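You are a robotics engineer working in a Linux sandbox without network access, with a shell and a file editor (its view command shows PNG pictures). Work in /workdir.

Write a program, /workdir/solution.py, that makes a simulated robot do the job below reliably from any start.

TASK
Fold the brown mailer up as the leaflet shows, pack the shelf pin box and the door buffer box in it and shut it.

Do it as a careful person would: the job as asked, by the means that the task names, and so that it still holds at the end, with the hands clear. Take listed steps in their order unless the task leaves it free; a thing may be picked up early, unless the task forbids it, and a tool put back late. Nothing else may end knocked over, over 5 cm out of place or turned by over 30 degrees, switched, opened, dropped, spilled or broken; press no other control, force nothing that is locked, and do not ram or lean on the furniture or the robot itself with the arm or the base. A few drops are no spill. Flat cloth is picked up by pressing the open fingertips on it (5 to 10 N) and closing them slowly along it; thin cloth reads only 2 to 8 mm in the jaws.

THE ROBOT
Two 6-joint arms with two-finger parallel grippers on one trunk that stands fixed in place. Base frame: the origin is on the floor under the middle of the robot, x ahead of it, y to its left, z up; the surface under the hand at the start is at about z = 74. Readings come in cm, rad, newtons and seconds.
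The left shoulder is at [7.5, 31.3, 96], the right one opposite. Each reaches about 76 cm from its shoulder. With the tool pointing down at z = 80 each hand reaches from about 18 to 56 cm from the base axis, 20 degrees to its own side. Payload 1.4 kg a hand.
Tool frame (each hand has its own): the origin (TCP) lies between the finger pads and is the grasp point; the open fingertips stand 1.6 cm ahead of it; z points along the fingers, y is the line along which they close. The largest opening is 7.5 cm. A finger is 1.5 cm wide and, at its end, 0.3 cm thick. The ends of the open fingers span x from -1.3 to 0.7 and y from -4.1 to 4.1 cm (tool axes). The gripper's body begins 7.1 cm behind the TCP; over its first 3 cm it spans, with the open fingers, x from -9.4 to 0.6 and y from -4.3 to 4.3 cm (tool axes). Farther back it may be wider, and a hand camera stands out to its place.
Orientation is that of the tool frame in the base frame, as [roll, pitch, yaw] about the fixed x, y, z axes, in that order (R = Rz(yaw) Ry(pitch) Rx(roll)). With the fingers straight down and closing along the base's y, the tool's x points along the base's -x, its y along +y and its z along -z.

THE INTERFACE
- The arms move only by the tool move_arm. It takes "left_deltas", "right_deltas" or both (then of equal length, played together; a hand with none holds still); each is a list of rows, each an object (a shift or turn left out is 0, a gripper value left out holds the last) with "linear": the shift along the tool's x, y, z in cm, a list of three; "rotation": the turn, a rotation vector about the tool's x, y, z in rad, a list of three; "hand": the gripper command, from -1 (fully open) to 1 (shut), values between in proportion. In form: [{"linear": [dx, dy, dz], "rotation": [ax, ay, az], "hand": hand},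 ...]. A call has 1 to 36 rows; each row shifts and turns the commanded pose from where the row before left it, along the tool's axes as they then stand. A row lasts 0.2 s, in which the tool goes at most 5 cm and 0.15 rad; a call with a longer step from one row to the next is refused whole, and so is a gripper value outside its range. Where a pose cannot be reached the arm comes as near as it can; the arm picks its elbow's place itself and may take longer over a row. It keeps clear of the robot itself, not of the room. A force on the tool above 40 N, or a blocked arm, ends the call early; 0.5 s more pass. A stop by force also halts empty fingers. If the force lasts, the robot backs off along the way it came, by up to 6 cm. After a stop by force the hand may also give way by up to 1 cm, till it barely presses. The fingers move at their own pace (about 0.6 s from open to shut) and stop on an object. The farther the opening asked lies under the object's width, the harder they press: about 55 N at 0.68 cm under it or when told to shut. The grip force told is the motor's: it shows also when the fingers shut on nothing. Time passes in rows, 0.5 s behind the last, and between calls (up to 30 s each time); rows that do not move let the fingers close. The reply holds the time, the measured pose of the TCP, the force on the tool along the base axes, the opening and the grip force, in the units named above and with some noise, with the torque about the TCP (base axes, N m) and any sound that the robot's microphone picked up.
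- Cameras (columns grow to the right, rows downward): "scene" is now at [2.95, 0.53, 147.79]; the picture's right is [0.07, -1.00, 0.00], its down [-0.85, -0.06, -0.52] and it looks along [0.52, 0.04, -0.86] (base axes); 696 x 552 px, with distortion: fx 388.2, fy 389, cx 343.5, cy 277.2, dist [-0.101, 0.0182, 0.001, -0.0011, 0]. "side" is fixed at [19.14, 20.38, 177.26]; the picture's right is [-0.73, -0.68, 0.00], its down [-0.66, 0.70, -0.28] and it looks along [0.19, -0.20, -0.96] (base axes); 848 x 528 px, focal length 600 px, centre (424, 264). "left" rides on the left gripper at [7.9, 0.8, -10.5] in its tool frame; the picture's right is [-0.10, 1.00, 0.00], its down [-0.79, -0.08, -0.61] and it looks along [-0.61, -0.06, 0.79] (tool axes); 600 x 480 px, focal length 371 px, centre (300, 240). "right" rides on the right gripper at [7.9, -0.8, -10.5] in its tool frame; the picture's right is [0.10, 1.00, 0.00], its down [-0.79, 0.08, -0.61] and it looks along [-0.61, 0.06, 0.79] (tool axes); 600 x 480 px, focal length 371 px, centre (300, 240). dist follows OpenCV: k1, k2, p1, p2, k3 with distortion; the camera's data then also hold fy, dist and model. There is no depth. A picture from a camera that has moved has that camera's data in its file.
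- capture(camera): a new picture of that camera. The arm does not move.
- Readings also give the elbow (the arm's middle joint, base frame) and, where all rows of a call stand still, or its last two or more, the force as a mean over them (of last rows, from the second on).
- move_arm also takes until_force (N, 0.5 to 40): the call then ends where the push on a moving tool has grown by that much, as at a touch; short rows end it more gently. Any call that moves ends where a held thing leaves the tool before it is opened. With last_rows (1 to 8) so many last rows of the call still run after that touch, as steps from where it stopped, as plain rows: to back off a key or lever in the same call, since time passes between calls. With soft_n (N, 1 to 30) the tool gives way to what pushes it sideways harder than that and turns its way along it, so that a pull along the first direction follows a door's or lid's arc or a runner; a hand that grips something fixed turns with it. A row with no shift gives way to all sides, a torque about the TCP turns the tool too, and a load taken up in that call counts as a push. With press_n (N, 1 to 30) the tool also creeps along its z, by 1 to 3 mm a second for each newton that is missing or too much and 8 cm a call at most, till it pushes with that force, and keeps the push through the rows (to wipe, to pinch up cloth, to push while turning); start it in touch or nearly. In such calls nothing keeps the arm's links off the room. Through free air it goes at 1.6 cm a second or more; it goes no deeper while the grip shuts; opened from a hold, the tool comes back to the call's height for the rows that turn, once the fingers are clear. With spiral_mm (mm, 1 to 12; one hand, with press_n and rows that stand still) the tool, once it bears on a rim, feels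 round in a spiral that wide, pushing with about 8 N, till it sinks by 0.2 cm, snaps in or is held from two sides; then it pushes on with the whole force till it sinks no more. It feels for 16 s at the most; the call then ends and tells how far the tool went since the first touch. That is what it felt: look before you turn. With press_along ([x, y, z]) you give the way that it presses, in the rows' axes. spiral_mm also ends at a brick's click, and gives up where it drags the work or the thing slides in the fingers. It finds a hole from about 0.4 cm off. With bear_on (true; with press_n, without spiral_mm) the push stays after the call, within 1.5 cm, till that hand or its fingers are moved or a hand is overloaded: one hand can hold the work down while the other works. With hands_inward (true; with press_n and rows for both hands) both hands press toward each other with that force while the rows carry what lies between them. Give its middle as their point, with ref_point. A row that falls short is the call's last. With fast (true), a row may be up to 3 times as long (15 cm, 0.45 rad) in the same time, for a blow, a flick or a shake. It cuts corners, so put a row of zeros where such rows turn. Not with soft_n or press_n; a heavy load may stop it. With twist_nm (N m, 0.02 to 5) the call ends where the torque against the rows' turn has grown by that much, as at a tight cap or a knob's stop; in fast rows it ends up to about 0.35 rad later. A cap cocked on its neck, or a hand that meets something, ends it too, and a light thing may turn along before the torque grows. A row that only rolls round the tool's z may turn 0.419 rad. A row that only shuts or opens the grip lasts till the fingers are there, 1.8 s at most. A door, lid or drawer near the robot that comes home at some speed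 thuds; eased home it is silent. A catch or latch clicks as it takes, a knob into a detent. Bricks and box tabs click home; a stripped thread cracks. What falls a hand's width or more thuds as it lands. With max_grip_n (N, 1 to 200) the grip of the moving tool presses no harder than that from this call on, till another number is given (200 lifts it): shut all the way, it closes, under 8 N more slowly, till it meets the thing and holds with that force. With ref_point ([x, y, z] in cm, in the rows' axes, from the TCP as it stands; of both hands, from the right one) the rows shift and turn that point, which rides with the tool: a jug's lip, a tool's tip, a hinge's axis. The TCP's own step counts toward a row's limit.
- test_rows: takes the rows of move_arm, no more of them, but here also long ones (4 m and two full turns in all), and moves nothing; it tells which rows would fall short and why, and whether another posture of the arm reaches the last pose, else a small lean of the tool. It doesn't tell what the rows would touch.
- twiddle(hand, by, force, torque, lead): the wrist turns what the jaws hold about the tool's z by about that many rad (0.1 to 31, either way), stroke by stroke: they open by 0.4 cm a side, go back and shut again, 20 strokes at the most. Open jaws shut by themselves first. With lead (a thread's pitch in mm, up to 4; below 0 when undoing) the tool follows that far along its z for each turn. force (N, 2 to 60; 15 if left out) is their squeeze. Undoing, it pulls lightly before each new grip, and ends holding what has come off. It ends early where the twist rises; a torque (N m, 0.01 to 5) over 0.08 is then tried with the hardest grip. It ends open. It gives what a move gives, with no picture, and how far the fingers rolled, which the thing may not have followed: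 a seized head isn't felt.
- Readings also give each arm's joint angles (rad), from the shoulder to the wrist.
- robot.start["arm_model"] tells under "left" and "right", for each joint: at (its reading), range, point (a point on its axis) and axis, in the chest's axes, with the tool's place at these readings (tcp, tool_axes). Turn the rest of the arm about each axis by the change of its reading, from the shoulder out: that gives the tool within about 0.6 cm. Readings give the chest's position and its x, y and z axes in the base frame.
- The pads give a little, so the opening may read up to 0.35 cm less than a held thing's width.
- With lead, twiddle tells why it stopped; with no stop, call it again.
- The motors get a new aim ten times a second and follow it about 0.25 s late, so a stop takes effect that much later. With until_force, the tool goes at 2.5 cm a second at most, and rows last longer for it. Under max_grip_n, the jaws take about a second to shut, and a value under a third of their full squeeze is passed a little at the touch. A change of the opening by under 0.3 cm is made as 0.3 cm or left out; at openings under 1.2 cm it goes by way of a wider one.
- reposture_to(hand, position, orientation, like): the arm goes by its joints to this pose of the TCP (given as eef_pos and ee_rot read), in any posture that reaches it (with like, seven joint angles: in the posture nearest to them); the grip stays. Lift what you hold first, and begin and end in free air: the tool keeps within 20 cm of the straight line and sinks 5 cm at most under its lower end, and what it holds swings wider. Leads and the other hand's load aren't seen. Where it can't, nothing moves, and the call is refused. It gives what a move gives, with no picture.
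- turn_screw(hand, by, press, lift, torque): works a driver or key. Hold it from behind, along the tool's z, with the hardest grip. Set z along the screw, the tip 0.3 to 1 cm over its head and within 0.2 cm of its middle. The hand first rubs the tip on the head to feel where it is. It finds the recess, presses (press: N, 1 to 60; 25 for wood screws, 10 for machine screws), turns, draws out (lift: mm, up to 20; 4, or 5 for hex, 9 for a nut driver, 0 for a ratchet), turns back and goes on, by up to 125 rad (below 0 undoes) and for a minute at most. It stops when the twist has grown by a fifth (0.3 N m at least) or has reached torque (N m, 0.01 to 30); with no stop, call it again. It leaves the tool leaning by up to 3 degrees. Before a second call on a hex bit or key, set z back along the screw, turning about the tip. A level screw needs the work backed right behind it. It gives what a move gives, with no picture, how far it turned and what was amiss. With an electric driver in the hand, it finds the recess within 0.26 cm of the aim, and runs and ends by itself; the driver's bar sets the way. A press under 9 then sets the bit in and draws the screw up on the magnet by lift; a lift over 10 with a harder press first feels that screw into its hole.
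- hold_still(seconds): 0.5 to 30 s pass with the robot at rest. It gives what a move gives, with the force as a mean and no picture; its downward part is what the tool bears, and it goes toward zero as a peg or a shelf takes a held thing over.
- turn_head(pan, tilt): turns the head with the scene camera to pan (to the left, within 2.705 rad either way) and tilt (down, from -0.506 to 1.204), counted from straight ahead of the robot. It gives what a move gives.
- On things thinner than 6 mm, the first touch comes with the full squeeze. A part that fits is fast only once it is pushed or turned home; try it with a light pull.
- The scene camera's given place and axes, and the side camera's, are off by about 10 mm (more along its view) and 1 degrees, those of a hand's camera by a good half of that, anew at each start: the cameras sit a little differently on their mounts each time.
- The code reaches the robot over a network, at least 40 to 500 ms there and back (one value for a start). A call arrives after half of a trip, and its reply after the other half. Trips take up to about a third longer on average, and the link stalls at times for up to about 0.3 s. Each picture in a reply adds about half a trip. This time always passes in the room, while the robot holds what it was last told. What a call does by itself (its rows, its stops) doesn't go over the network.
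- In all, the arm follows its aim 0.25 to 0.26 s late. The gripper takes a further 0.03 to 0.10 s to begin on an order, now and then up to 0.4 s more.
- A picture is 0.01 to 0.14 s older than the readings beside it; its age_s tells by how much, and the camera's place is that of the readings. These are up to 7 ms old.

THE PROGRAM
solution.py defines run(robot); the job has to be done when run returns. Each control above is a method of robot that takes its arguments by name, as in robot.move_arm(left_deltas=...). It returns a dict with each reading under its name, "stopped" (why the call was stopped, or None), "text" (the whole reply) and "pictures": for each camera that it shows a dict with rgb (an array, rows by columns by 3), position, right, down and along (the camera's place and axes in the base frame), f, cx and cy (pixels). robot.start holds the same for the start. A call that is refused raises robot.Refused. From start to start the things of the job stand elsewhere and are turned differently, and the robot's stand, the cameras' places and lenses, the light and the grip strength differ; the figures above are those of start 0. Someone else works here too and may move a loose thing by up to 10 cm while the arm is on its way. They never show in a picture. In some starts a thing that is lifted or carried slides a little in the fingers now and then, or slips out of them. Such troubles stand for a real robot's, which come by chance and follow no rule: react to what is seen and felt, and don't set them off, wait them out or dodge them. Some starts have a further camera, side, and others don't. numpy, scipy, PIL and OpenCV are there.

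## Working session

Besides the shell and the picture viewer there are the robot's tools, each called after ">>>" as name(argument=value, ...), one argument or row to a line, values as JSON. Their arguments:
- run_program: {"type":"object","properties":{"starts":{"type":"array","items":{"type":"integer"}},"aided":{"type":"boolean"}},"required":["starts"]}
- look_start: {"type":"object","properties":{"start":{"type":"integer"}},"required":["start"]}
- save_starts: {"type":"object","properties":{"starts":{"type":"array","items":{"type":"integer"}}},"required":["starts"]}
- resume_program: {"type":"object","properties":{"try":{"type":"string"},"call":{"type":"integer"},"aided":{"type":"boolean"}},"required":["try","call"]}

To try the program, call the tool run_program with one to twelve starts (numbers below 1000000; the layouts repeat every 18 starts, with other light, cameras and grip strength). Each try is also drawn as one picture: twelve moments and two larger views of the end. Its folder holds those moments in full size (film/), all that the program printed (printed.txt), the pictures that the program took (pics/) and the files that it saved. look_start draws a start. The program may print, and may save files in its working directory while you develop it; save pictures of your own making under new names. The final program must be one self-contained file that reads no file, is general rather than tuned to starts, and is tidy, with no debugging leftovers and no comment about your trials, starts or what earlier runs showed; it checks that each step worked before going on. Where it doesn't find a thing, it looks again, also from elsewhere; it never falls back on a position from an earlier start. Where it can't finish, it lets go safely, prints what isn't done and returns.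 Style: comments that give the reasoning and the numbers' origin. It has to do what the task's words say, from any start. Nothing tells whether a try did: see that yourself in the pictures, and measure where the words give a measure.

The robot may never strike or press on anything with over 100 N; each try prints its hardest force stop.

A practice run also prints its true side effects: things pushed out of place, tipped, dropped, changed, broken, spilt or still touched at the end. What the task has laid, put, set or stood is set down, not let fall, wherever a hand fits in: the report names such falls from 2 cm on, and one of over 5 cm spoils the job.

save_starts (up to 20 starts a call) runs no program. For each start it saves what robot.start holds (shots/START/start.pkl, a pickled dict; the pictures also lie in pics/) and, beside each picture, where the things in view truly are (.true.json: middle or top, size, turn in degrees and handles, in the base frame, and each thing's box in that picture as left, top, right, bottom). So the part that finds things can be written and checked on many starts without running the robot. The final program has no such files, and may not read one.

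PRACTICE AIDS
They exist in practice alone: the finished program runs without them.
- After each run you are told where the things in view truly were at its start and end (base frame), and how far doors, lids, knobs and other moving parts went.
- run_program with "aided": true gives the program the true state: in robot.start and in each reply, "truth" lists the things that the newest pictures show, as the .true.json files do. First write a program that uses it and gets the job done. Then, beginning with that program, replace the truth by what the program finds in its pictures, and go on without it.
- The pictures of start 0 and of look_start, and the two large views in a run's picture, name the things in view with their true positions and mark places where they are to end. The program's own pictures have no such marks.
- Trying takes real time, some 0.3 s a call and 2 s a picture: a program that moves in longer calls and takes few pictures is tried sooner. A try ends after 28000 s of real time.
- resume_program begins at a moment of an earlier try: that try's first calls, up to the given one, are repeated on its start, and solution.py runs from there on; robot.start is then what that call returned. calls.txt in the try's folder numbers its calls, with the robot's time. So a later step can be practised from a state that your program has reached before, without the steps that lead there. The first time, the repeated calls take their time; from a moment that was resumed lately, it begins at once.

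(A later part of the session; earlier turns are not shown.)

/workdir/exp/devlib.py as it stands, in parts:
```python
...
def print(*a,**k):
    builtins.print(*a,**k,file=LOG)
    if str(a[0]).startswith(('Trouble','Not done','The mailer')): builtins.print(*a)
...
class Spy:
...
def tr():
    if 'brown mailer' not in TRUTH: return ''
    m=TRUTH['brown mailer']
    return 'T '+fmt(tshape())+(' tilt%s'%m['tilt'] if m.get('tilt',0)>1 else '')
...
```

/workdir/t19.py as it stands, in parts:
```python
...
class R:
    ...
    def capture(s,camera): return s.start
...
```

```bash
cd /workdir && python3 -c "
import cv2, numpy as np
ims=[]
for n in ['300','324','346','364','372','385']:
    im=cv2.imread(f'runs/099_start720499/pics/{n}_scene.png')[170:380,240:450]
    im=cv2.resize(im,None,fx=2.2,fy=2.2,interpolation=cv2.INTER_CUBIC)
    cv2.putText(im,n,(5,20),0,0.7,(0,255,255),2)
    ims.append(im)
cv2.imwrite('v/wing99.png',np.vstack([np.hstack(ims[:3]),np.hstack(ims[3:])]))
"
```

```text
(no output)
```

View /workdir/v/wing99.png

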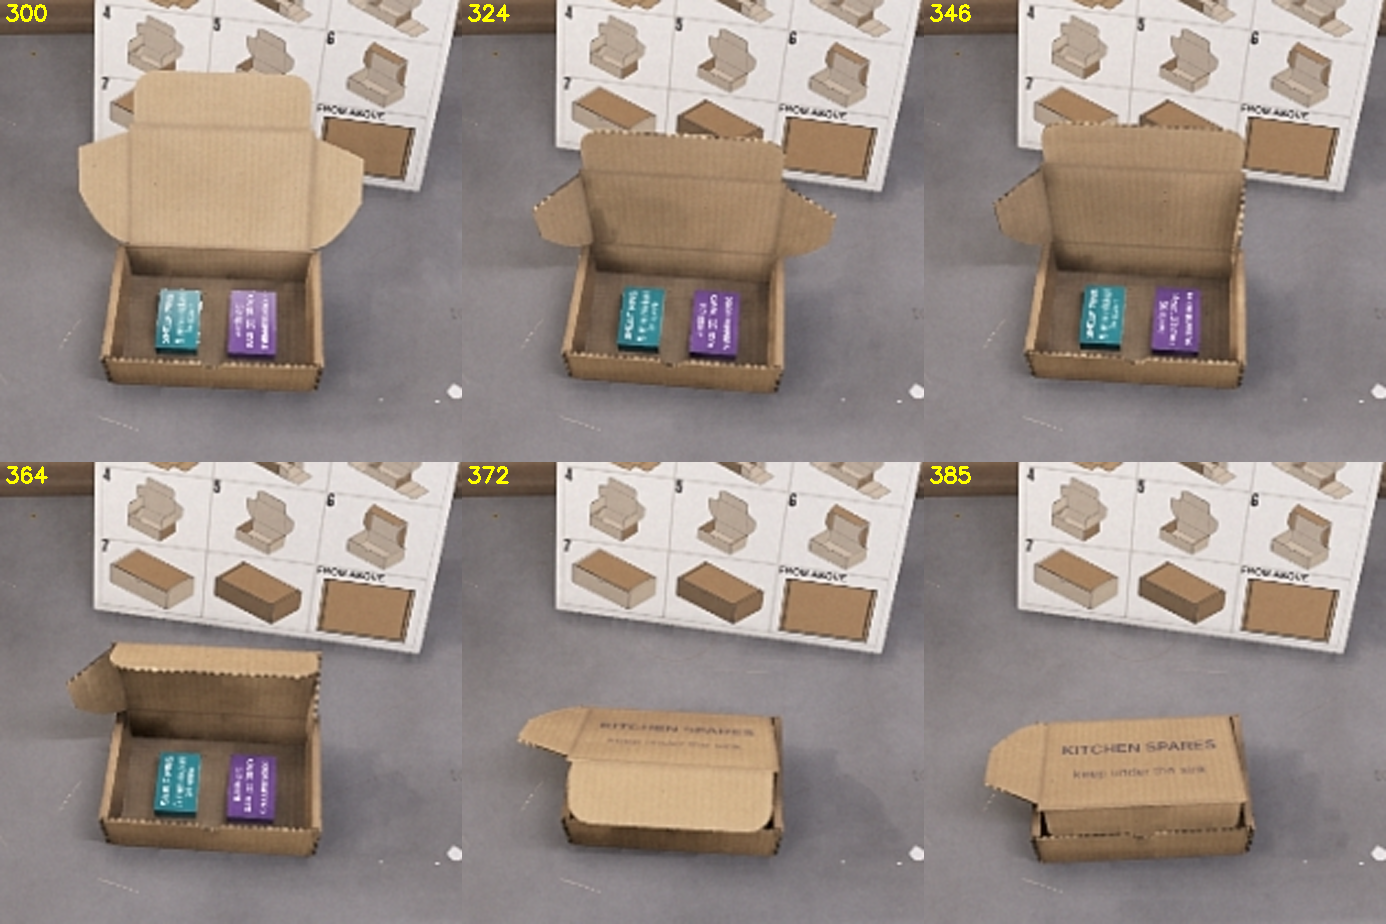

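```bash
cd /workdir && cat mk.sh end.sh exp/all.py; ls dev* exp | head -60; sed -n 255,266p runs/099_start720499/calls.txt
```

```text
#!/bin/bash
# dev build: src + dev helpers + experiment file [run number, call to resume from]
cd /workdir; cat src/*.py exp/devlib.py "$1" > solution.py
if [ -n "$2" ]; then python3 - "$2" "$3" >> solution.py <<'X'
import sys,glob,pickle
d=sorted(glob.glob('/workdir/runs/%03d_*'%int(sys.argv[1])))
d=[x for x in d if len(sys.argv[1].split())==1][-1] if len(d)==1 else [x for x in d if x.endswith('start'+__import__('os').environ['S'])][0]
S=pickle.load(open(d+'/state.pkl','rb')); n=int(sys.argv[2])
print('RESUME_CALL=%d\nRESUME_STATE=%r'%(n,S[n])); print(d,file=sys.stderr)
X
fi
python3 -m py_compile solution.py
#!/bin/bash
r=$(printf %03d $1)
grep -H "^END" runs/${r}_*/log.txt | sed 's/runs.[0-9]*_start//; s/.log.txt//' | cut -c1-125; grep -H "Trouble" runs/${r}_*/log.txt | cut -c1-200; grep -h "TEXT" runs/${r}_*/log.txt | sed 's/TEXT [0-9]*//; s/[0-9.]\+/N/g' | sort | uniq -c | sort -rn | head -20 | cut -c1-200
for f in runs/${r}_*/log.txt; do echo -n "${f:14:3} "; grep "crease_wing<f" $f | grep -oE "g(0\.[6-9]|1\.[0-4])[0-9]/[0-9.]+" | tr '\n' ' '; grep "tuck_in<shut_lid" $f | sed -n '5p' | grep -oE "l[0-9]+ t[0-9]+" | tr '\n' ' '; grep "INSPECT lid" $f | awk '{printf $3" "}'; echo; done
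def run(robot): steps(resume(robot))
dev.py

exp:
all.py
common.py
devlib.py
e1.py
e10.py
e11.py
e12.py
e2.py
e3.py
e4.py
e5.py
e6.py
e7.py
e8.py
e9.py
f1.py
f2.py
g1.py
g2.py
g3.py
g4.py
g5.py
g6.py
g7.py
h1.py
h2.py
h3.py
h4.py
h5.py
h6.py
h7.py
h8.py
h9.py
i1.py
i2.py
i3.py
i4.py
j1.py
k.py
255 742.9 s move_arm
256 744.7 s move_arm
257 746.5 s move_arm
258 748.5 s move_arm
259 750.3 s move_arm
260 754.5 s move_arm
261 754.8 s capture
262 755.5 s capture
263 760.2 s move_arm
264 762.0 s move_arm
265 763.9 s move_arm
266 766.1 s move_arm
```

```bash
cd /workdir && cat src/b3_rig.py src/c2_place.py
```

```text
class Trouble(Exception):
    """A step could not be done."""


class Stopped(Trouble):
    """The robot ended a move early."""


class Pose:
    """Where a hand's tip is to be, its axes, its opening, and its push (N) and twist (N cm) there."""

    def __init__(self, tip, rot, gap=0.0, push=(0, 0, 0), twist=(0, 0, 0)):
        self.tip, self.rot, self.gap, self.push, self.twist = vec(*tip), rot, gap, vec(*push), vec(*twist)

    def but(self, **changes):
        return Pose(**{**vars(self), **changes})

    def shifted(self, by):
        return self.but(tip=self.tip + by)

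    def back(self, way):
        return self.shifted(-way * self.rot[:, 2])

    def eased(self):
        return self.but(push=(0, 0, 0), twist=(0, 0, 0))

    def toward(self, other, t):
        rot = self.rot @ exp_rot(t * log_rot(self.rot.T @ other.rot))
        return Pose(rot=rot, **{name: value + t * (vars(other)[name] - value)
                                for name, value in vars(self).items() if name != "rot"})

    def rows_to(self, other, step):
        """Rows needed to get there; a turn counts as the way of a point 25 cm out."""
        way = max(np.linalg.norm(other.tip - self.tip), 25 * np.linalg.norm(log_rot(self.rot.T @ other.rot)))
        return max(1, int(np.ceil(max(way / step, np.linalg.norm(other.push - self.push) / 4,
                                      abs(other.gap - self.gap) / (2.5 * step)))))


class Rig:
    """The robot, moved in true poses."""

    def __init__(self, robot):
        self.robot, self.reading, self.clicks = robot, robot.start, 0
        chest = vec(*robot.start["chest position"])
        self.arms = {h: Arm(robot.start["arm_model"][h], chest) for h in HANDS}
        self.mounts = {name: np.zeros(6) for name in HANDS + ("scene",)}
        self.aim, self.goal, self.guess, self.adrift = {}, {}, {}, set()
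        for hand in HANDS:
            self.restart(hand, self.opening(hand))

    def angles(self, hand):
        return vec(*self.reading[hand + "_joint angles"])[JOINTS]

    def opening(self, hand):
        return self.reading[hand + "_finger_gap"]

    def grip(self, hand):
        return self.reading[hand + "_gripper_force"]

    def pose(self, hand):
        """Where the hand truly is."""
        arm, angles = self.arms[hand], self.angles(hand)
        # The load is told better by how far the joints lag than by the force reading.
        aimed, _ = arm.inverse(self.aim[hand][0] + self.aim[hand][1] @ TIP, self.aim[hand][1], angles)
        bent = FLEX / SOFTNESS * (angles - aimed)
        return Pose(*arm.forward(angles + arm.error(angles) + bent)[:2], self.opening(hand))

    def lag(self, hand):
        """How far the tip stands off its goal. A push that meets nothing carries it well beyond."""
        return np.linalg.norm(self.pose(hand).tip - self.goal[hand].tip)

    def above_goal(self, hand):
        return self.pose(hand).tip[2] - self.goal[hand].tip[2]

    def restart(self, hand, gap):
        """After a stop the robot counts its rows from where the hand stands."""
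        rot = Rotation.from_euler("xyz", self.reading[hand + "_ee_rot"]).as_matrix()
        self.aim[hand] = vec(*self.reading[hand + "_eef_pos"]), rot
        self.goal[hand] = Pose(*self.aim[hand], gap)
        self.retell(hand)

    def retell(self, hand):
        """Takes the goal from where the hand stands."""
        self.guess[hand] = self.angles(hand) + self.arms[hand].error(self.angles(hand))
        self.goal[hand] = Pose(*self.arms[hand].forward(self.guess[hand])[:2], self.goal[hand].gap)

    def rows(self, hand, poses):
        """The rows for these poses, each with the aim and the angles that it leaves."""
        arm, angles, (place, rot), out = self.arms[hand], self.guess[hand], self.aim[hand], []
        for pose in poses:
            angles, miss = arm.inverse(pose.tip, pose.rot, angles)
            if miss > 1.0:
                raise Trouble(f"the {hand} hand can't reach {np.round(pose.tip, 1)}")
            # A soft joint pushes by being aimed beyond where it can go.
            lead = (SOFTNESS + FLEX) * (arm.forward(angles)[2].T @ np.r_[pose.push, pose.twist])
            tip, new_rot, _ = arm.forward(np.clip(angles - arm.error(angles) + lead, *arm.limits))
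            new_place = tip - new_rot @ TIP
            shift, spin = new_place - place, log_rot(rot.T @ new_rot)
            count = int(max(np.linalg.norm(shift) / 4.9, np.linalg.norm(spin) / 0.148)) + 1
            for _ in range(count):
                row = {"linear": (rot.T @ shift / count).tolist(), "rotation": (spin / count).tolist(),
                       "hand": float(np.clip(1 - 2 * pose.gap / OPEN, -1, 1))}
                place, rot = place + shift / count, rot @ exp_rot(spin / count)
                out.append((row, (place, rot), angles, pose))
        return out

    def note(self, reply):
        """Counts the clicks that were heard."""
        self.clicks += sum(line.count("click") for line in reply["text"].splitlines() if line.startswith("heard"))
        return reply

    def play(self, tracks, **options):
        """Plays a pose a row."""
        rows = {hand: self.rows(hand, poses) for hand, poses in tracks.items()}
        length = max(map(len, rows.values()))
        for hand, steps in rows.items():
            steps += [({"hand": steps[-1][0]["hand"]},) + steps[-1][1:]] * (length - len(steps))
        for first in range(0, length, 36):
            part = {hand: steps[first:first + 36] for hand, steps in rows.items()}
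            self.reading = self.note(self.robot.move_arm(
                **{hand + "_deltas": [step[0] for step in steps] for hand, steps in part.items()}, **options))
            for hand, steps in part.items():
                _, self.aim[hand], self.guess[hand], self.goal[hand] = steps[-1]
            why = self.reading["stopped"]
            if why or "out of reach" in self.reading["text"]:
                self.recover(HANDS if why else part, part)
                raise Stopped(why or "a hand fell short")

    def recover(self, hands, moving):
        """A stop also takes the push from the hand that stood still, so that gets it back, unless it was overloaded."""
        goals, why = dict(self.goal), self.reading["text"]
        for hand in hands:
            self.restart(hand, goals[hand].gap)
            self.adrift.add(hand)
        for hand in hands:
            if hand not in moving and goals[hand].push.any() and f"({hand} hand)" not in why:
                self.move(hand, goals[hand])

    def move(self, hand, *poses, **options):
        self.move_together({hand: poses}, **options)

    def move_together(self, ways, step=2.5, **options):
        """Each hand goes through its poses in straight lines, in time with the other, step cm a row."""
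        tracks, last = {hand: [] for hand in ways}, dict(self.goal)
        for poses in zip(*ways.values()):
            count = max(last[hand].rows_to(pose, step) for hand, pose in zip(ways, poses))
            for hand, pose in zip(ways, poses):
                tracks[hand] += [last[hand].toward(pose, (k + 1) / count) for k in range(count)]
                last[hand] = pose
        self.play(tracks, **options)

    def joint_track(self, hand, pose):
        """Poses on the way that turns each joint evenly, which no joint's end can cut off."""
        arm, begin, first = self.arms[hand], self.guess[hand], self.goal[hand]
        end, miss = arm.inverse(pose.tip, pose.rot, arm.facing(pose.tip, pose.rot))
        if miss > 1.0:
            raise Trouble(f"the {hand} hand can't reach {np.round(pose.tip, 1)}")
        count = int(max(np.linalg.norm(pose.tip - first.tip) / 3.5, np.linalg.norm(end - begin) / 0.13)) + 1
        return [Pose(*arm.forward(begin + (end - begin) * k / count)[:2], pose.gap) for k in range(1, count + 1)]

    def travel(self, **poses):
        """Free moves of one hand or both."""
        self.play({hand: self.joint_track(hand, pose) for hand, pose in poses.items()})
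        # A call that was cut short leaves the robot's aim uncertain, till a move to an absolute pose sets it.
        for hand in self.adrift & set(poses):
            self.adrift.remove(hand)
            place, rot = self.aim[hand]
            with suppress(self.robot.Refused):
                self.reading = self.robot.reposture_to(
                    hand=hand, position=place.tolist(), like=self.reading[hand + "_joint angles"],
                    orientation=Rotation.from_matrix(rot).as_euler("xyz").tolist())

    def wait(self, seconds):
        self.reading = self.note(self.robot.hold_still(seconds=seconds))

    def shut(self, hand, pose, force):
        """Under a limit on the grip the jaws are slow, so this waits till they stand still. Returns the opening."""
        self.move(hand, *[pose] * 6, max_grip_n=force)
        before = OPEN + 1
        while before - self.opening(hand) > 0.08 and self.opening(hand) > 0.3:
            before = self.opening(hand)
            self.wait(0.5)
        return self.opening(hand)

    def turn_head(self, pan):
        """A tilt of 1 rad has the whole table in view."""
        self.reading = self.note(self.robot.turn_head(pan=pan, tilt=1.0))

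    def look(self, camera):
        """A picture, with its camera where it truly is."""
        view = View(self.note(self.robot.capture(camera=camera))["pictures"][camera])
        if camera in HANDS:
            view.angles = self.angles(camera)
            tip, rot, _ = self.arms[camera].forward(view.angles)
            view.mount = rot.T @ (view.position - tip), rot.T @ view.axes
            view.given = self.hand_camera(camera, view, self.arms[camera].zero, np.zeros(6))
            grey = cv2.GaussianBlur(view.rgb.mean(2), (0, 0), 2)
            fingers = grey < 0.42 * np.percentile(grey, 85)
            view.hidden = cv2.dilate(fingers.astype(np.uint8), np.ones((5, 5)))
        else:
            view.given = view.position, view.axes
        view.position, view.axes = nudged(view.given, self.mounts[camera])
        self.hide_robot(view, camera)
        return view

    def hand_camera(self, hand, view, zero, mount):
        arm = self.arms[hand]
        tip, rot, _ = arm.forward(view.angles + arm.error(view.angles, zero))
        return nudged((tip + rot @ view.mount[0], rot @ view.mount[1]), mount)

    def hide_robot(self, view, camera):
        """Marks what the trunk's deck and the arms cover in the head's picture."""
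        if camera != "scene":
            return
        deck = np.array([(x, y, 89.3) for x in (0, 16.8) for y in (-42, 42)])
        fill_hull(view.hidden, view.project(deck))
        ball = np.array([unit(v) for v in np.mgrid[-1:2, -1:2, -1:2].reshape(3, -1).T if v.any()])
        for hand in HANDS:
            pose, elbow = self.pose(hand), vec(*self.reading[hand + "_elbow"])
            palm, wrist = (pose.tip + pose.rot @ vec(-4.5, 0, -back) for back in (11, 27))
            shoulder = self.arms[hand].points[0] * [1, 1, 0] + vec(0, 0, 96)
            links = [(shoulder, 6, elbow, 6.5), (elbow, 8, wrist, 7.5), (wrist, 6.5, palm, 7.5),
                     (palm, 7.5, pose.tip, 1 + pose.gap / 2), (palm, 4, pose.tip + pose.rot @ vec(8.5, 0, -12.5), 2.5)]
            for a, size_a, b, size_b in links:
                fill_hull(view.hidden, view.project(np.vstack([a + size_a * ball, b + size_b * ball])))


# ---------------------------------------------------------------- sliding things over the table

TABLE_FRICTION = 0.55
MIDDLE = vec(0, 7, 0)       # of the flat blank


def slide(job, tips, rots, force):
    """Fingertips that bear on something take it along their ways, and lift off."""
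    rig, ways = job.rig, {}
    for hand, way in tips.items():
        onward = [TABLE_FRICTION * d / (np.linalg.norm(d) + 1e-6) for d in np.gradient(way, axis=0)]
        ways[hand] = [Pose(tip, rot, push=force * (d - UP)) for tip, rot, d in zip(way, rots[hand], onward)]
    rig.move_together(ways, step=0.8)
    # The soft arms trail behind, so they are sent on by what is missing. Over 2 cm is left for the next pull.
    missing = {hand: np.clip(way[-1] - rig.pose(hand).tip, -2, 2) * [1, 1, 0] for hand, way in tips.items()}
    rig.move_together({hand: [rig.goal[hand].shifted(by), rig.goal[hand].but(push=-force * UP)]
                       for hand, by in missing.items()}, step=0.4)
    job.lift_off(*tips)


def places_toward(job, target):
    """The mailer's way to target in small steps. It turns about its middle and keeps short of the leaflet."""
    begin, end = (vec(s["x"], s["y"], 0) + turn(UP, s["yaw"]) @ MIDDLE for s in (job.shape, target))
    spin = wrap(target["yaw"] - job.shape["yaw"])
    for t in np.linspace(0, 1, int(max(np.linalg.norm(end - begin) / 1.5, abs(spin) / 4)) + 3):
        yaw = job.shape["yaw"] + t * spin
        x, y, _ = begin + t * (end - begin) - turn(UP, yaw) @ MIDDLE
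        place = {"x": x, "y": y, "yaw": yaw}
        if "back" not in job.shape and t > 0:
            place["x"] -= max(0, mailer_edges(place)[..., 0].max() - job.far_limit)
        yield place


def drag_mailer(job, target):
    """Two fingertips take the mailer toward target, as far as their reach allows.

    A stiff panel rubs with its corners, so the tips have to stand far apart to turn it."""
    spots = [(14, -4.5), (14, 4.5), (21, -4), (21, 4)]
    if "back" not in job.shape:
        spots += [(8, -10), (14, -9), (8, -4), (8, 4), (14, 9), (7, 16), (12.5, 20), (7, 23), (6, 29)]
    spots = np.array([(s * x, y, CARD) for x, y in spots for s in (-1, 1)])
    places = list(places_toward(job, target))
    tips = np.array([spots @ turn(UP, p["yaw"]).T + vec(p["x"], p["y"], TABLE) for p in places])
    # Nearer than x = 28 a hand's camera would meet the deck. Leaning apart, the hands need 13 cm between their tips.
    left, right = ((tips[..., 0] > 28) & (np.linalg.norm((tips - job.rig.arms[h].points[0])[..., :2], axis=2) < 46)
                   for h in HANDS)
    usable = np.cumprod(left[:, :, None] & right[:, None, :]
                        & (tips[:, :, None, 1] - tips[:, None, :, 1] > 12.5), 0).sum(0)
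    apart = np.linalg.norm(spots[:, None] - spots, axis=2)
    pair = np.unravel_index(np.argmax((usable - 1) * np.minimum(apart, 30) ** 2 + apart), usable.shape)
    count = usable[pair]
    if count < 2:
        raise Trouble("the mailer lies where the hands can't both bear on it")
    ways = {hand: tips[:count, spot] for hand, spot in zip(HANDS, pair)}
    rots = {hand: turn(ALONG_X, 14 * SIGN[hand]) @ DOWN for hand in HANDS}
    higher = job.press({hand: Pose(way[0], rots[hand]) for hand, way in ways.items()}, 11)
    slide(job, {hand: way + higher[hand] * UP for hand, way in ways.items()},
          {hand: [rots[hand]] * count for hand in HANDS}, 11)
    job.shape.update(places[count - 1])


def on_front(job, hand, gap=0, **creases):
    """Leaning well to its side, the hand is out of the lid's way."""
    s = SIGN[hand]
    return job.pose((s * 6.5, -HALF_Y - 3.85, CARD / 2), (-s * sin(38), cos(38), 0), s * ALONG_X, gap,
                    panel="front", **creases)


def hold_by_front(job, hand):
    """Grips the front wall of the box and bears down."""
    job.rig.travel(**{hand: on_front(job, hand, 4).back(7).shifted(12 * UP)})
    job.pinch(hand, on_front(job, hand, 4), FULL_GRIP)
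    job.rig.move(hand, on_front(job, hand).but(push=-12 * UP))


def tow_mailer(job, target):
    """Once a side has locked the front wall, one hand takes the box along by that wall."""
    hand, way = "left" if job.shape["y"] > 0 else "right", []
    hold_by_front(job, hand)
    for place in list(places_toward(job, target)):
        job.shape.update(place)
        way.append(on_front(job, hand).but(push=-2 * UP))
    job.rig.move(hand, *way, step=0.8)
    job.let_go(hand)


def put_mailer(job, x, slack=1.0, guesses=({},), **loose):
    """Brings the mailer square in front of the robot, its base's middle at x, and looks that it is there."""
    for _ in range(10):
        job.look(guesses, **loose)
        if max(abs(job.shape["x"] - x) / 1.3, abs(job.shape["y"]) / 2.5, abs(wrap(job.shape["yaw"] + 90)) / 4) < slack:
            return
        shift = tow_mailer if job.shape.get("right outer", 0) > 80 else drag_mailer
        shift(job, {"x": x, "y": 0, "yaw": -90})
    raise Trouble("the mailer doesn't follow the hands")


def sight_item(job, name):
    """Looks for an item with the head, and failing that with each hand from above its side of the table."""
    rig = job.rig
    job.park()
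    seen = find_item(rig.look("scene"), name)
    for hand, x, side in product(HANDS, (30, 45), (38, 15)):
        if seen:
            break
        rig.travel(**{hand: Pose((x, -SIGN[hand] * side, 100),
                                 axes(vec(0.3 * (x > 40), 0, -1), vec(0, -SIGN[hand], 0)), OPEN)})
        seen = find_item(rig.look(hand), name)
        job.park()
    if not seen:
        raise Trouble(f"the {name} is not in sight")
    return seen


def hover(job, hand, name, seen, pose_for, floor=TABLE):
    """Follows the item with the hand's camera till it lies where the hand is aimed. Returns the pose on it."""
    for _ in range(3):
        job.rig.travel(**{hand: pose_for(seen).back(10)})
        before, seen = seen, find_item(job.rig.look(hand), name, floor)
        if not seen:
            break
        if seen.whole and np.linalg.norm(seen.top - before.top) < 2.5:
            return pose_for(seen)
    raise Trouble(f"the {name} is not where it was")


def drag_item(job, hand, name, seen, stations, force):
    """One fingertip on its top takes an item through the stations (x, y)."""
    rig, foot = job.rig, job.rig.arms[hand].points[0]

    def stance(tip):
        """Leaning by some 25 degrees the hand is soft enough to keep a light push. For the sake of the
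        reach the fingers point back near the shoulder, sideways in the middle, and outward far out.
        Near the deck the camera has to turn aside, as far as the wrist's roll allows."""
        out = (tip - foot) * [1, 1, 0]
        lean = np.interp(np.linalg.norm(out), [22, 30, 43, 73], [-15, 0, 0, 60])
        near = np.interp(tip[0], [26, 32], [1, 0])
        sideways = SIGN[hand] * np.interp(np.linalg.norm(out), [20, 28, 45, 57], [0, 28, 28, 0])
        fingers = (sin(lean) * unit(out) + sin(sideways) * np.cross(UP, unit(out)) - cos(lean) * UP
                   - 0.2 * near * ALONG_X)
        aside = near * np.interp(abs(tip[1]), [38, 48], [90, 60])
        return axes(fingers, turn(UP, aside * SIGN[hand]) @ -ALONG_X)

    def on_top(sighting):
        length = turn(UP, wrap(sighting.yaw, 180))[:, 0]
        tip = sighting.top + length * np.clip(24 - sighting.top[0], 0, 2)
        return Pose(tip, stance(tip))

    pose = hover(job, hand, name, seen, on_top)
    rig.move(hand, pose.shifted(1.2 * UP))
    rig.move(hand, pose, pose.but(push=-force * UP), step=0.4)
    height = rig.pose(hand).tip[2]
    if height < pose.tip[2] - 0.8:
        raise Trouble(f"the fingertip missed the {name}")
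    corners = [vec(*point, height) for point in [pose.tip[:2]] + stations]
    way = np.vstack([np.linspace(a, b, int(np.linalg.norm(b - a) / 1.5) + 2)[1:] for a, b in zip(corners, corners[1:])])
    way = np.vstack([corners[0], way])
    slide(job, {hand: way}, {hand: [stance(tip) for tip in way]}, force - 1)


def put_aside(job, name, least):
    """Sees to it that an item lies at least that far to its side, where an upright hand can take it."""
    hand = job.hand_for[name]
    side = -SIGN[hand]
    # The joints' friction takes up a part of a light push, so each further pull bears down harder.
    for force in (10, 12, 14, 16):
        seen = sight_item(job, name)
        x, y, _ = seen.top
        if side * y > least and x > 31.5 and np.linalg.norm((seen.top - job.rig.arms[hand].points[0])[:2]) < 44:
            return seen
        # Outward first, which leads away from the mailer.
        outward = max(x, 26), side * max(side * y, min(side * y + 6, 42))
        drag_item(job, hand, name, seen, [outward, (37, side * 41)], force)
    raise Trouble(f"the {name} doesn't follow the fingertip")


def make_room(job):
    """The hands work low over the table as far as 33 cm to either side."""
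    from_left = sorted(ITEMS, key=lambda name: -sight_item(job, name).top[1])
    job.hand_for = dict(zip(from_left, HANDS))
    for name in ITEMS:
        put_aside(job, name, 36.5)
```

```bash
cd /workdir && cat exp/devlib.py
```

```text
# ---- development only
import pickle, builtins, sys
np.set_printoptions(precision=2, suppress=True, linewidth=170)
LOG=open('log.txt','w',buffering=1)
def print(*a,**k):
    builtins.print(*a,**k,file=LOG)
    if str(a[0]).startswith(('Trouble','Not done','The mailer')): builtins.print(*a)
TRUTH={}; TRIES=3
SHORT={'front wall':'front','back wall':'back','tuck flap':'tuck','outer wall':'outer','wall top':'rim','inner wall':'inner','lid wing':'wing'}
class Spy:
    def __init__(s,r): s.r=r; s.start=r.start; s.n=0; s.Refused=r.Refused; s.note(r.start)
    def note(s,rep):
        for t in rep.get('truth',[]) or []:
            n=t['name'].replace('brown mailer ','')
            for a,b in SHORT.items(): n=n.replace(a,b)
            TRUTH[n]=t
        extra=[l for l in rep['text'].split('\n') if not l.startswith(('clock','left_','right_','chest','head pan','left joints','right joints','truth','stops so far'))]
        if extra and 'left_eef_pos' in rep and s.n: print('   TEXT',s.n,' '.join(extra)[:170])
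        return rep
    def __getattr__(s,k):
        def f(**kw):
            s.n+=1; return s.note(getattr(s.r,k)(**kw))
        return f
def tshape():
    m=TRUTH['brown mailer']
    return dict(x=m['centre'][0],y=m['centre'][1],yaw=m['yaw'],**{k:v['now'] for k,v in TRUTH.items() if 'now' in v})
def fmt(s):
    g=lambda k:'%.0f'%s.get(k,0); o='%.1f %.1f %.0f'%(s['x'],s['y'],s['yaw'])
    for k in ('front','back','lid','tuck'):
        if abs(s.get(k,0))>1.5: o+=' '+k[0]+g(k)
    for tag,ks in (('E',[f'{h} {w} ear' for h in HANDS for w in('front','back')]),('L',['left outer','left rim','left inner']),('R',['right outer','right rim','right inner']),('W',['left wing','right wing'])):
        if max(abs(s.get(k,0)) for k in ks)>1.5: o+=' '+tag+','.join(map(g,ks))
    return o
def tr():
    if 'brown mailer' not in TRUTH: return ''
    m=TRUTH['brown mailer']
    return 'T '+fmt(tshape())+(' tilt%s'%m['tilt'] if m.get('tilt',0)>1 else '')
def tit(): return ' '.join('%s%s%.0f%s'%(n[0],TRUTH[n]['centre'],TRUTH[n]['yaw'],' tilt%s'%TRUTH[n]['tilt'] if TRUTH[n].get('tilt',0)>3 else '') for n in ITEMS if n in TRUTH)
JOB=[None]; STATES={}; LOOKS=[]
def keep(rig):
    job=JOB[0]
    STATES[rig.robot.n]=pickle.dumps(dict(zero={h:rig.arms[h].zero for h in HANDS},mounts=rig.mounts,aim=rig.aim,guess=rig.guess,
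        goal={h:vars(g) for h,g in rig.goal.items()},job={k:v for k,v in vars(job).items() if k!='rig'},truth=TRUTH))
def save():
    pickle.dump(STATES,open('state.pkl','wb')); pickle.dump(LOOKS,open('looks.pkl','wb'))
def caller():
    f=sys._getframe(2); ch=[]
    while f and f.f_code.co_name not in('work','run'):
        if f.f_code.co_name not in('move','move_together','travel','<lambda>'): ch.append(f.f_code.co_name)
        f=f.f_back
    return '<'.join(ch[:2])
def hand_line(job,h):
    rig=job.rig
    if 'yaw' not in job.shape: return h[0]
    R=placements(job.shape)['base'][0]; f=lambda v,d=1:','.join('%.*f'%(d,x) for x in v)
    return '%s %s e%s F%s g%.2f'%(h[0],f(job.tip(h)),f(R.T@(rig.pose(h).tip-rig.goal[h].tip)),f(R.T@vec(*rig.reading[h+'_wrist_force']),0),rig.opening(h))+'/%.1f'%rig.grip(h)
def st(job,h,tag=''): keep(job.rig); print('#%d'%job.rig.robot.n,tag,hand_line(job,h),tr())
_play,_wait,_look,_jlook=Rig.play,Rig.wait,Rig.look,Job.look
def _kept(rig,tracks,**k):
    who=caller()
    try: _play(rig,tracks,**k)
    finally:
        keep(rig); it=any(w in who for w in ('item','pack','hover','carry','ease_in','set_down'))
        print('#%d'%rig.robot.n,who,' '.join(hand_line(JOB[0],h) for h in tracks),'|',tit() if it else tr())
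def _waited(rig,s): _wait(rig,s); keep(rig); print('#%d'%rig.robot.n,'wait',s,'|',tr())
def _looked(rig,camera):
    v=_look(rig,camera); LOOKS.append(dict(n=rig.robot.n,camera=camera,who=caller(),png=cv2.imencode('.jpg',v.rgb.astype(np.uint8),[1,97])[1],hidden=np.packbits(v.hidden>0),
        view={k:x for k,x in vars(v).items() if k not in('rgb','warmth','hidden')},shape=dict(JOB[0].shape),truth=dict(TRUTH))); return v
def _jlooked(job,*a,**k):
    v=_jlook(job,*a,**k); print('  LOOK',fmt(job.shape),'|',tr()); return v
Rig.play,Rig.wait,Rig.look,Job.look=_kept,_waited,_looked,_jlooked
_insp=Job.inspect
def _inspected(job,h,x,z,g): _insp(job,h,x,z,g); print('  INSPECT',' '.join('%s %.1f(%.1f)'%(c,job.shape[c],tshape().get(c,0)) for c in g[0]))
Job.inspect=_inspected
_fi=find_item
def find_item(*a):
    r=_fi(*a); print('  ITEM',a[1][:5],r and (np.round(r.top,1).tolist(),round(r.yaw),r.whole),'|',tit()); return r
def marked(what,step):
    def f(job):
        job.rig.wait(.5); print('STEP',what,'#%d'%job.rig.robot.n,'t%.0f'%job.rig.reading['clock'],tr(),tit())
        try: step(job)
        finally: save()
    return what,f
def begin(robot):
    JOB[0]=Job(Rig(Spy(robot))); return JOB[0]
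def resume(robot):
    """job as it stood at call RESUME_CALL of an earlier try"""
    if 'RESUME_STATE' not in globals(): return begin(robot)
    d=pickle.loads(RESUME_STATE); TRUTH.update(d['truth'])
    rig=Rig(Spy(robot)); rig.robot.n=RESUME_CALL
    for h in HANDS: rig.arms[h].zero=d['zero'][h]
    rig.mounts=d['mounts']; rig.aim=d['aim']; rig.guess=d['guess']; rig.goal={h:Pose(**g) for h,g in d['goal'].items()}
    job=JOB[0]=Job(rig); vars(job).update(d['job'])
    return job
def steps(job,a=0,b=99,tries=TRIES):
    left=work(job,[marked(*s) for s in STEPS[a:b]],tries)
    job.rig.wait(.5); print('END',left,'#%d'%job.rig.robot.n,'t%.0f'%job.rig.reading['clock'],tr(),tit()); save()
```

```bash
cd /workdir && cat > exp/probe.py <<'X'
def run(robot):
    s=Spy(robot); r=s.capture(camera='scene'); s.capture(camera='left')
    builtins.print(tr()); builtins.print({k:v for k,v in robot.start.items() if k.startswith('left_')})
X
./mk.sh exp/probe.py
```

```text
(no output)
```

>>> resume_program(
  try="099_start720499",
  call=272,
  aided=true,
)

```text
start 720499: the program ran to its end; ended at 787 s after 2 calls; force stops 0; side effects: spares front is still touched; spares left dust is still touched; picture: runs/100_start720499/film.png
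truly, at the start (base frame, cm): brown mailer middle [24.9, 1.6, 74.1], turned -78.0 degrees; shelf pin box middle [59.4, 39.4, 74.9], turned 70.0 degrees; brown mailer inside top [25.3, 1.7, 74.3], turned -78.0 degrees; door buffer box middle [47.2, -44.2, 74.9], turned 169.0 degrees; brown mailer left inner wall middle [20.6, 22.1, 74.1], turned to 0.0 degrees (shut 90.0, open 0.0); brown mailer right inner wall middle [29.2, -18.8, 74.1], turned to 0.0 degrees (shut 90.0, open 0.0); brown mailer left wall top middle [21.3, 18.8, 74.1], turned to 0.0 degrees (shut 90.0, open 0.0); brown mailer right wall top middle [28.5, -15.5, 74.1], turned to 0.0 degrees (shut 90.0, open 0.0); brown mailer left back ear middle [31.6, 16.8, 74.1], turned to 0.0 degrees (shut 90.0, open 0.0); brown mailer left outer wall middle [22.0, 15.3, 74.1], turned to 0.0 degrees (shut 90.0, open 0.0); brown mailer left lid wing middle [41.6, 17.5, 74.1], turned to 0.0 degrees (shut 90.0, open 0.0); brown mailer right front ear middle [18.2, -13.5, 74.1], turned to -0.0 degrees (shut 90.0, open 0.0); brown mailer right outer wall middle [27.8, -12.1, 74.1], turned to 0.0 degrees (shut 90.0, open 0.0)
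truly, at the end (base frame, cm): brown mailer middle [40.7, 0.8, 74.2], turned -95.0 degrees; shelf pin box middle [41.3, 4.8, 75.3], turned -5.0 degrees; brown mailer inside top [41.1, 0.7, 74.3], turned -95.0 degrees; door buffer box middle [40.6, -3.3, 75.2], turned 174.0 degrees; brown mailer right front ear middle [36.0, -9.3, 77.2], turned to 89.6 degrees (shut 90.0, open 0.0); brown mailer left lid wing middle [44.9, 11.5, 86.5], turned to 55.1 degrees (shut 90.0, open 0.0); brown mailer right inner wall middle [39.7, -9.3, 77.3], turned to 88.2 degrees (shut 90.0, open 0.0); brown mailer right wall top middle [39.7, -9.7, 80.4], turned to 91.1 degrees (shut 90.0, open 0.0); brown mailer right outer wall middle [39.6, -10.0, 77.3], turned to 89.6 degrees (shut 90.0, open 0.0); brown mailer left wall top middle [41.7, 11.2, 80.5], turned to 91.7 degrees (shut 90.0, open 0.0); brown mailer front wall middle [34.1, 1.4, 77.3], turned to 90.1 degrees (shut 90.0, open 0.0); brown mailer left outer wall middle [41.7, 11.6, 77.3], turned to 89.6 degrees (shut 90.0, open 0.0); brown mailer right back ear middle [43.3, -10.0, 77.1], turned to 89.6 degrees (shut 90.0, open 0.0); brown mailer left inner wall middle [41.6, 10.9, 77.3], turned to 87.6 degrees (shut 90.0, open 0.0); brown mailer left back ear middle [45.3, 10.9, 77.2], turned to 89.6 degrees (shut 90.0, open 0.0); brown mailer right lid wing middle [43.9, -11.5, 86.8], turned to 18.8 degrees (shut 90.0, open 0.0)
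truly, parts that move: brown mailer left inner wall turns from 90 (shut) to 0 (open) degrees: 0 at the start, 0 to 109 on the way, 87.6 at the end; brown mailer right inner wall turns from 90 (shut) to 0 (open) degrees: 0 at the start, 0 to 109.1 on the way, 88.2 at the end; brown mailer left wall top turns from 90 (shut) to 0 (open) degrees: 0 at the start, 0 to 99.1 on the way, 91.7 at the end; brown mailer right wall top turns from 90 (shut) to 0 (open) degrees: 0 at the start, -0.1 to 98.9 on the way, 91.1 at the end; brown mailer left back ear turns from 90 (shut) to 0 (open) degrees: 0 at the start, -19.7 to 158.9 on the way, 89.6 at the end; brown mailer left outer wall turns from 90 (shut) to 0 (open) degrees: 0 at the start, 0 to 90.4 on the way, 89.6 at the end; brown mailer left lid wing turns from 90 (shut) to 0 (open) degrees: 0 at the start, 0 to 55.1 on the way, 55.1 at the end; brown mailer right front ear turns from 90 (shut) to 0 (open) degrees: -0 at the start, -25 to 154.8 on the way, 89.6 at the end
T 40.7 0.8 -95 f90 E0,90,90,90 L90,92,88 R90,91,88 W55,19
{'left_eef_pos': [41.82, 13.98, 87.31], 'left_ee_rot': [2.772, 1.068, 2.159], 'left_wrist_force': [-0.8, 2.9, -3.2], 'left_wrist_torque': [-0.36, 0.07, -0.11], 'left_finger_gap': 0.26, 'left_gripper_force': 22.4, 'left_joint angles': [0.382, 0.103, 0.0, 2.641, -0.702, 1.407, -0.279], 'left_elbow': [10.41, 28.2, 122.29]}
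```

>>> resume_program(
  try="099_start720499",
  call=276,
  aided=true,
)

```text
start 720499: the program ran to its end; ended at 804 s after 2 calls; force stops 0; side effects: spares front is still touched; picture: runs/101_start720499/film.png
truly, at the start (base frame, cm): brown mailer middle [24.9, 1.6, 74.1], turned -78.0 degrees; shelf pin box middle [59.4, 39.4, 74.9], turned 70.0 degrees; brown mailer inside top [25.3, 1.7, 74.3], turned -78.0 degrees; door buffer box middle [47.2, -44.2, 74.9], turned 169.0 degrees; brown mailer left inner wall middle [20.6, 22.1, 74.1], turned to 0.0 degrees (shut 90.0, open 0.0); brown mailer right inner wall middle [29.2, -18.8, 74.1], turned to 0.0 degrees (shut 90.0, open 0.0); brown mailer left wall top middle [21.3, 18.8, 74.1], turned to 0.0 degrees (shut 90.0, open 0.0); brown mailer right wall top middle [28.5, -15.5, 74.1], turned to 0.0 degrees (shut 90.0, open 0.0); brown mailer left back ear middle [31.6, 16.8, 74.1], turned to 0.0 degrees (shut 90.0, open 0.0); brown mailer left outer wall middle [22.0, 15.3, 74.1], turned to 0.0 degrees (shut 90.0, open 0.0); brown mailer left lid wing middle [41.6, 17.5, 74.1], turned to 0.0 degrees (shut 90.0, open 0.0); brown mailer right front ear middle [18.2, -13.5, 74.1], turned to -0.0 degrees (shut 90.0, open 0.0); brown mailer right outer wall middle [27.8, -12.1, 74.1], turned to 0.0 degrees (shut 90.0, open 0.0)
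truly, at the end (base frame, cm): brown mailer middle [40.6, 0.9, 74.2], turned -95.0 degrees; shelf pin box middle [41.3, 4.9, 75.3], turned -5.0 degrees; brown mailer inside top [41.0, 0.8, 74.3], turned -95.0 degrees; door buffer box middle [40.5, -3.2, 75.2], turned 175.0 degrees; brown mailer right inner wall middle [39.7, -9.2, 77.3], turned to 88.2 degrees (shut 90.0, open 0.0); brown mailer right wall top middle [39.7, -9.6, 80.4], turned to 91.1 degrees (shut 90.0, open 0.0); brown mailer right outer wall middle [39.7, -10.0, 77.3], turned to 89.6 degrees (shut 90.0, open 0.0); brown mailer front wall middle [34.0, 1.4, 77.3], turned to 90.1 degrees (shut 90.0, open 0.0); brown mailer right back ear middle [43.4, -9.9, 77.2], turned to 89.6 degrees (shut 90.0, open 0.0); brown mailer left lid wing middle [46.8, 11.3, 87.2], turned to 57.1 degrees (shut 90.0, open 0.0); brown mailer left wall top middle [41.5, 11.3, 80.4], turned to 91.7 degrees (shut 90.0, open 0.0); brown mailer back wall middle [47.3, 0.3, 77.3], turned to 89.5 degrees (shut 90.0, open 0.0); brown mailer right lid wing middle [46.0, -11.6, 87.1], turned to 18.8 degrees (shut 90.0, open 0.0); brown mailer left outer wall middle [41.6, 11.7, 77.3], turned to 89.6 degrees (shut 90.0, open 0.0); brown mailer lid middle [47.8, 0.2, 86.9], turned to -3.8 degrees (shut 90.0, open 0.0); brown mailer left inner wall middle [41.5, 11.0, 77.3], turned to 87.6 degrees (shut 90.0, open 0.0)
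truly, parts that move: brown mailer left inner wall turns from 90 (shut) to 0 (open) degrees: 0 at the start, 0 to 87.6 on the way, 87.6 at the end; brown mailer right inner wall turns from 90 (shut) to 0 (open) degrees: 0 at the start, 0 to 88.2 on the way, 88.2 at the end; brown mailer left wall top turns from 90 (shut) to 0 (open) degrees: 0 at the start, 0 to 91.7 on the way, 91.7 at the end; brown mailer right wall top turns from 90 (shut) to 0 (open) degrees: 0 at the start, 0 to 91.1 on the way, 91.1 at the end; brown mailer left back ear turns from 90 (shut) to 0 (open) degrees: 0 at the start, 0 to 89.6 on the way, 89.6 at the end; brown mailer left outer wall turns from 90 (shut) to 0 (open) degrees: 0 at the start, 0 to 89.6 on the way, 89.6 at the end; brown mailer left lid wing turns from 90 (shut) to 0 (open) degrees: 0 at the start, 0 to 105 on the way, 57.1 at the end; brown mailer right front ear turns from 90 (shut) to 0 (open) degrees: -0 at the start, -0 to -0 on the way, -0 at the end
T 40.6 0.9 -95 f90 b90 l-4 E0,0,0,90 L90,92,88 R90,91,88 W57,19
{'left_eef_pos': [37.84, 16.4, 93.28], 'left_ee_rot': [3.103, 1.018, 2.604], 'left_wrist_force': [2.1, -2.3, 0.5], 'left_wrist_torque': [-0.05, -0.05, 0.06], 'left_finger_gap': 3.54, 'left_gripper_force': 0.0, 'left_joint angles': [0.363, -0.304, 0.0, 2.588, -0.157, 1.461, -0.093], 'left_elbow': [0.51, 32.1, 121.19]}
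```

```bash
cd /workdir && f=$(ls runs/094_*/log.txt | head -1); sed -n '/STEP fold in the lid.s left/,/STEP fold in the lid.s tuck/p' $f | sed 's/ E90,90,90,90//; s/ L9[0-9,]* R[0-9,]*//' | cut -c1-150
```

```text
STEP fold in the lid's left wing #323 t890 T 42.4 -0.6 -96 f89 b89 l-40 W0,19 s[43.1, 3.4, 75.2]174 d[42.3, -4.8, 75.2]-6
  LOOK 41.1 -0.1 -95 f90 b90 l-44 W0,18 | T 42.4 -0.6 -96 f89 b89 l-40 E90,90,90,90 L90,92,88 R90,89,91 W0,19
#325 hold_by_front<crease_wing r 10.9,-6.7,21.6 e0.1,-0.1,0.1 F-1,2,0 g4.00/0.2 | T 42.4 -0.6 -96 f89 b89 l-40 W0,19
#326 pinch<hold_by_front r 10.9,-6.7,9.6 e0.0,-0.1,0.1 F-1,1,3 g4.00/0.1 | T 42.4 -0.6 -96 f89 b89 l-40 W0,19
#327 pinch<hold_by_front r 6.5,-6.9,4.1 e0.0,-0.2,0.1 F1,-1,2 g4.00/0.1 | T 42.4 -0.6 -96 f89 b89 l-40 W0,19
#328 shut<shut_on_card r 6.4,-6.9,4.1 e-0.1,-0.2,0.1 F1,-0,1 g0.25/58.9 | T 42.5 -0.6 -96 f90 b89 l-40 W0,19
#329 hold_by_front<crease_wing r 6.3,-6.6,4.2 e-0.2,0.1,0.2 F1,-0,17 g0.25/58.9 | T 42.5 -0.6 -96 f90 b89 l-40 W0,19
#330 pinch<crease_wing l -17.7,11.6,14.9 e-0.1,0.1,0.1 F2,-7,1 g5.50/0.0 | T 42.5 -0.6 -96 f90 b89 l-40 W0,19
#331 pinch<crease_wing l -13.2,12.6,12.9 e0.1,0.1,0.4 F-1,-1,2 g5.50/0.0 | T 42.5 -0.6 -96 f90 b89 l-40 W0,19
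#332 shut<shut_on_card l -12.7,12.1,13.4 e0.6,-0.4,1.0 F-2,5,3 g0.25/25.1 | T 42.5 -0.6 -96 f90 b89 l-47 W27,19
#335 crease_wing<f l -11.5,3.1,14.4 e-0.1,-0.3,-0.4 F-1,-3,-2 g0.24/24.4 | T 42.8 -0.8 -97 f91 b89 W63,19
#336 let_go<crease_wing l -11.3,3.4,14.7 e0.1,-0.1,-0.1 F1,3,-0 g3.54/0.2 | T 42.8 -0.8 -97 f90 b89 W59,19
#337 let_go<crease_wing l -14.6,-2.4,19.0 e0.0,0.2,0.1 F2,4,1 g3.54/0.0 | T 42.8 -0.8 -97 f90 b90 W59,19
#338 crease_wing<f l -17.6,7.0,14.7 e0.1,0.0,0.2 F2,-7,-1 g6.84/0.1 | T 42.8 -0.8 -97 f90 b90 W59,19
#339 crease_wing<f l -9.2,6.7,14.3 e-0.2,0.1,-0.2 F-2,2,-0 g6.55/0.1 | T 42.8 -0.8 -97 f90 b90 W98,19
#340 crease_wing<f l -7.4,6.2,14.3 e-0.8,0.4,-0.2 F-4,-5,0 g2.44/0.6 | T 42.8 -0.8 -97 f90 b90 l2 W136,19
#341 crease_wing<f l -7.1,6.8,14.3 e-0.5,0.4,-0.2 F-2,-4,-0 g0.97/1.6 | T 42.8 -0.8 -97 f90 b90 l2 W165,19
#342 crease_wing<f l -16.6,5.9,14.8 e0.0,0.1,0.3 F3,-7,0 g3.96/0.0 | T 42.8 -0.8 -97 f90 b90 l2 W92,19
#343 let_go<crease_wing r 6.3,-6.9,4.1 e-0.2,-0.2,0.1 F1,-1,-1 g2.95/0.1 | T 42.8 -0.8 -97 f90 b90 l2 W92,19
#344 let_go<crease_wing r 11.5,-6.7,10.1 e0.1,-0.1,-0.2 F-1,2,-3 g2.95/0.0 | T 42.8 -0.8 -97 f90 b90 l2 W92,19
#345 wait 0.5 | T 42.8 -0.8 -97 f90 b90 l2 W92,19
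STEP fold in the lid's right wing #345 t955 T 42.8 -0.8 -97 f90 b90 l2 W92,19 s[43.6, 3.2, 75.2]173 d[42.6, -4.9, 75.2]-7
#346 park<look l -44.2,-22.7,25.4 e-0.0,0.4,0.4 F-2,3,2 g7.46/0.2 r 47.4,-14.9,25.0 e-0.1,0.0,0.0 F1,2,1 g7.50/0.1 | T 42.8 -0.8 -97 f90 b90 l2 W92,19
  LOOK 41.5 -0.2 -96 f90 b90 W92,18 | T 42.8 -0.8 -97 f90 b90 l2 E90,90,90,90 L90,92,88 R90,89,91 W92,19
#348 hold_by_front<crease_wing l -11.0,-6.6,21.6 e-0.2,0.1,0.1 F1,-0,0 g3.96/0.0 | T 42.8 -0.8 -97 f90 b90 W92,19
#349 pinch<hold_by_front l -11.0,-6.4,9.7 e-0.2,0.2,0.2 F-1,1,0 g3.96/0.0 | T 42.8 -0.8 -97 f90 b90 W92,19
#350 pinch<hold_by_front l -6.5,-6.4,4.3 e-0.0,0.2,0.3 F-1,0,1 g3.96/0.2 | T 42.8 -0.8 -97 f90 b90 W92,19
#351 shut<shut_on_card l -6.5,-6.5,4.2 e-0.0,0.1,0.2 F-1,1,3 g0.25/58.8 | T 43.0 -0.8 -97 f90 b90 W92,19
#352 hold_by_front<crease_wing l -6.5,-6.4,4.3 e0.0,0.2,0.3 F0,1,16 g0.25/58.3 | T 43.0 -0.8 -97 f90 b90 W92,19
#353 pinch<crease_wing r 16.9,3.3,17.4 e0.1,-0.1,0.1 F0,0,2 g5.50/0.0 | T 43.0 -0.8 -97 f90 b90 W92,19
#354 pinch<crease_wing r 13.0,5.1,14.7 e-0.1,-0.4,-0.1 F2,-4,1 g5.50/0.1 | T 43.0 -0.8 -97 f90 b90 W92,19
#355 shut<shut_on_card r 12.9,5.1,14.8 e-0.3,-0.5,0.0 F1,1,2 g0.25/24.7 | T 43.1 -0.8 -97 f90 b90 W92,29
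#357 crease_wing<f r 11.3,3.4,14.8 e-0.1,-0.1,0.0 F-3,3,-1 g0.25/24.4 | T 43.3 -0.7 -96 f90 b90 W92,63
#358 let_go<crease_wing r 11.4,3.2,14.7 e0.0,-0.2,-0.1 F-3,3,-0 g3.55/0.0 | T 43.3 -0.7 -96 f90 b90 W92,60
#359 let_go<crease_wing r 14.4,-2.6,18.8 e-0.2,0.0,-0.1 F-1,3,0 g3.55/0.0 | T 43.3 -0.7 -96 f90 b90 l3 W92,60
#360 crease_wing<f r 17.7,7.0,14.5 e0.0,-0.0,0.0 F-2,-5,1 g6.80/0.0 | T 43.3 -0.7 -96 f90 b90 l3 W92,60
#361 crease_wing<f r 9.1,6.3,14.3 e0.2,-0.3,-0.2 F2,4,0 g6.50/0.4 | T 43.3 -0.7 -96 f90 b90 W92,99
#362 crease_wing<f r 7.2,5.8,14.1 e0.5,-0.0,-0.4 F4,-1,0 g2.40/1.0 | T 43.4 -0.7 -96 f90 b90 l2 W92,139
#363 crease_wing<f r 6.9,6.5,14.2 e0.2,0.1,-0.3 F1,1,0 g0.98/1.8 | T 43.4 -0.7 -96 f90 b90 l2 W92,166
#364 crease_wing<f r 16.6,5.6,14.4 e-0.1,-0.2,-0.1 F0,-5,-0 g3.98/0.0 | T 43.4 -0.7 -96 f90 b90 l2 W92,93
#365 let_go<crease_wing l -6.4,-6.3,4.3 e0.1,0.3,0.3 F-0,-0,0 g2.95/0.0 | T 43.4 -0.7 -96 f90 b90 l2 W92,93
#366 let_go<crease_wing l -11.5,-6.4,10.3 e-0.1,0.2,-0.0 F1,-3,-2 g2.95/0.1 | T 43.4 -0.7 -96 f90 b90 l2 W92,93
#367 wait 0.5 | T 43.4 -0.7 -96 f90 b90 l2 W92,93
STEP fold in the lid's tuck #367 t1020 T 43.4 -0.7 -96 f90 b90 l2 W92,93 s[44.0, 3.4, 75.2]175 d[43.2, -4.8, 75.2]-6
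```

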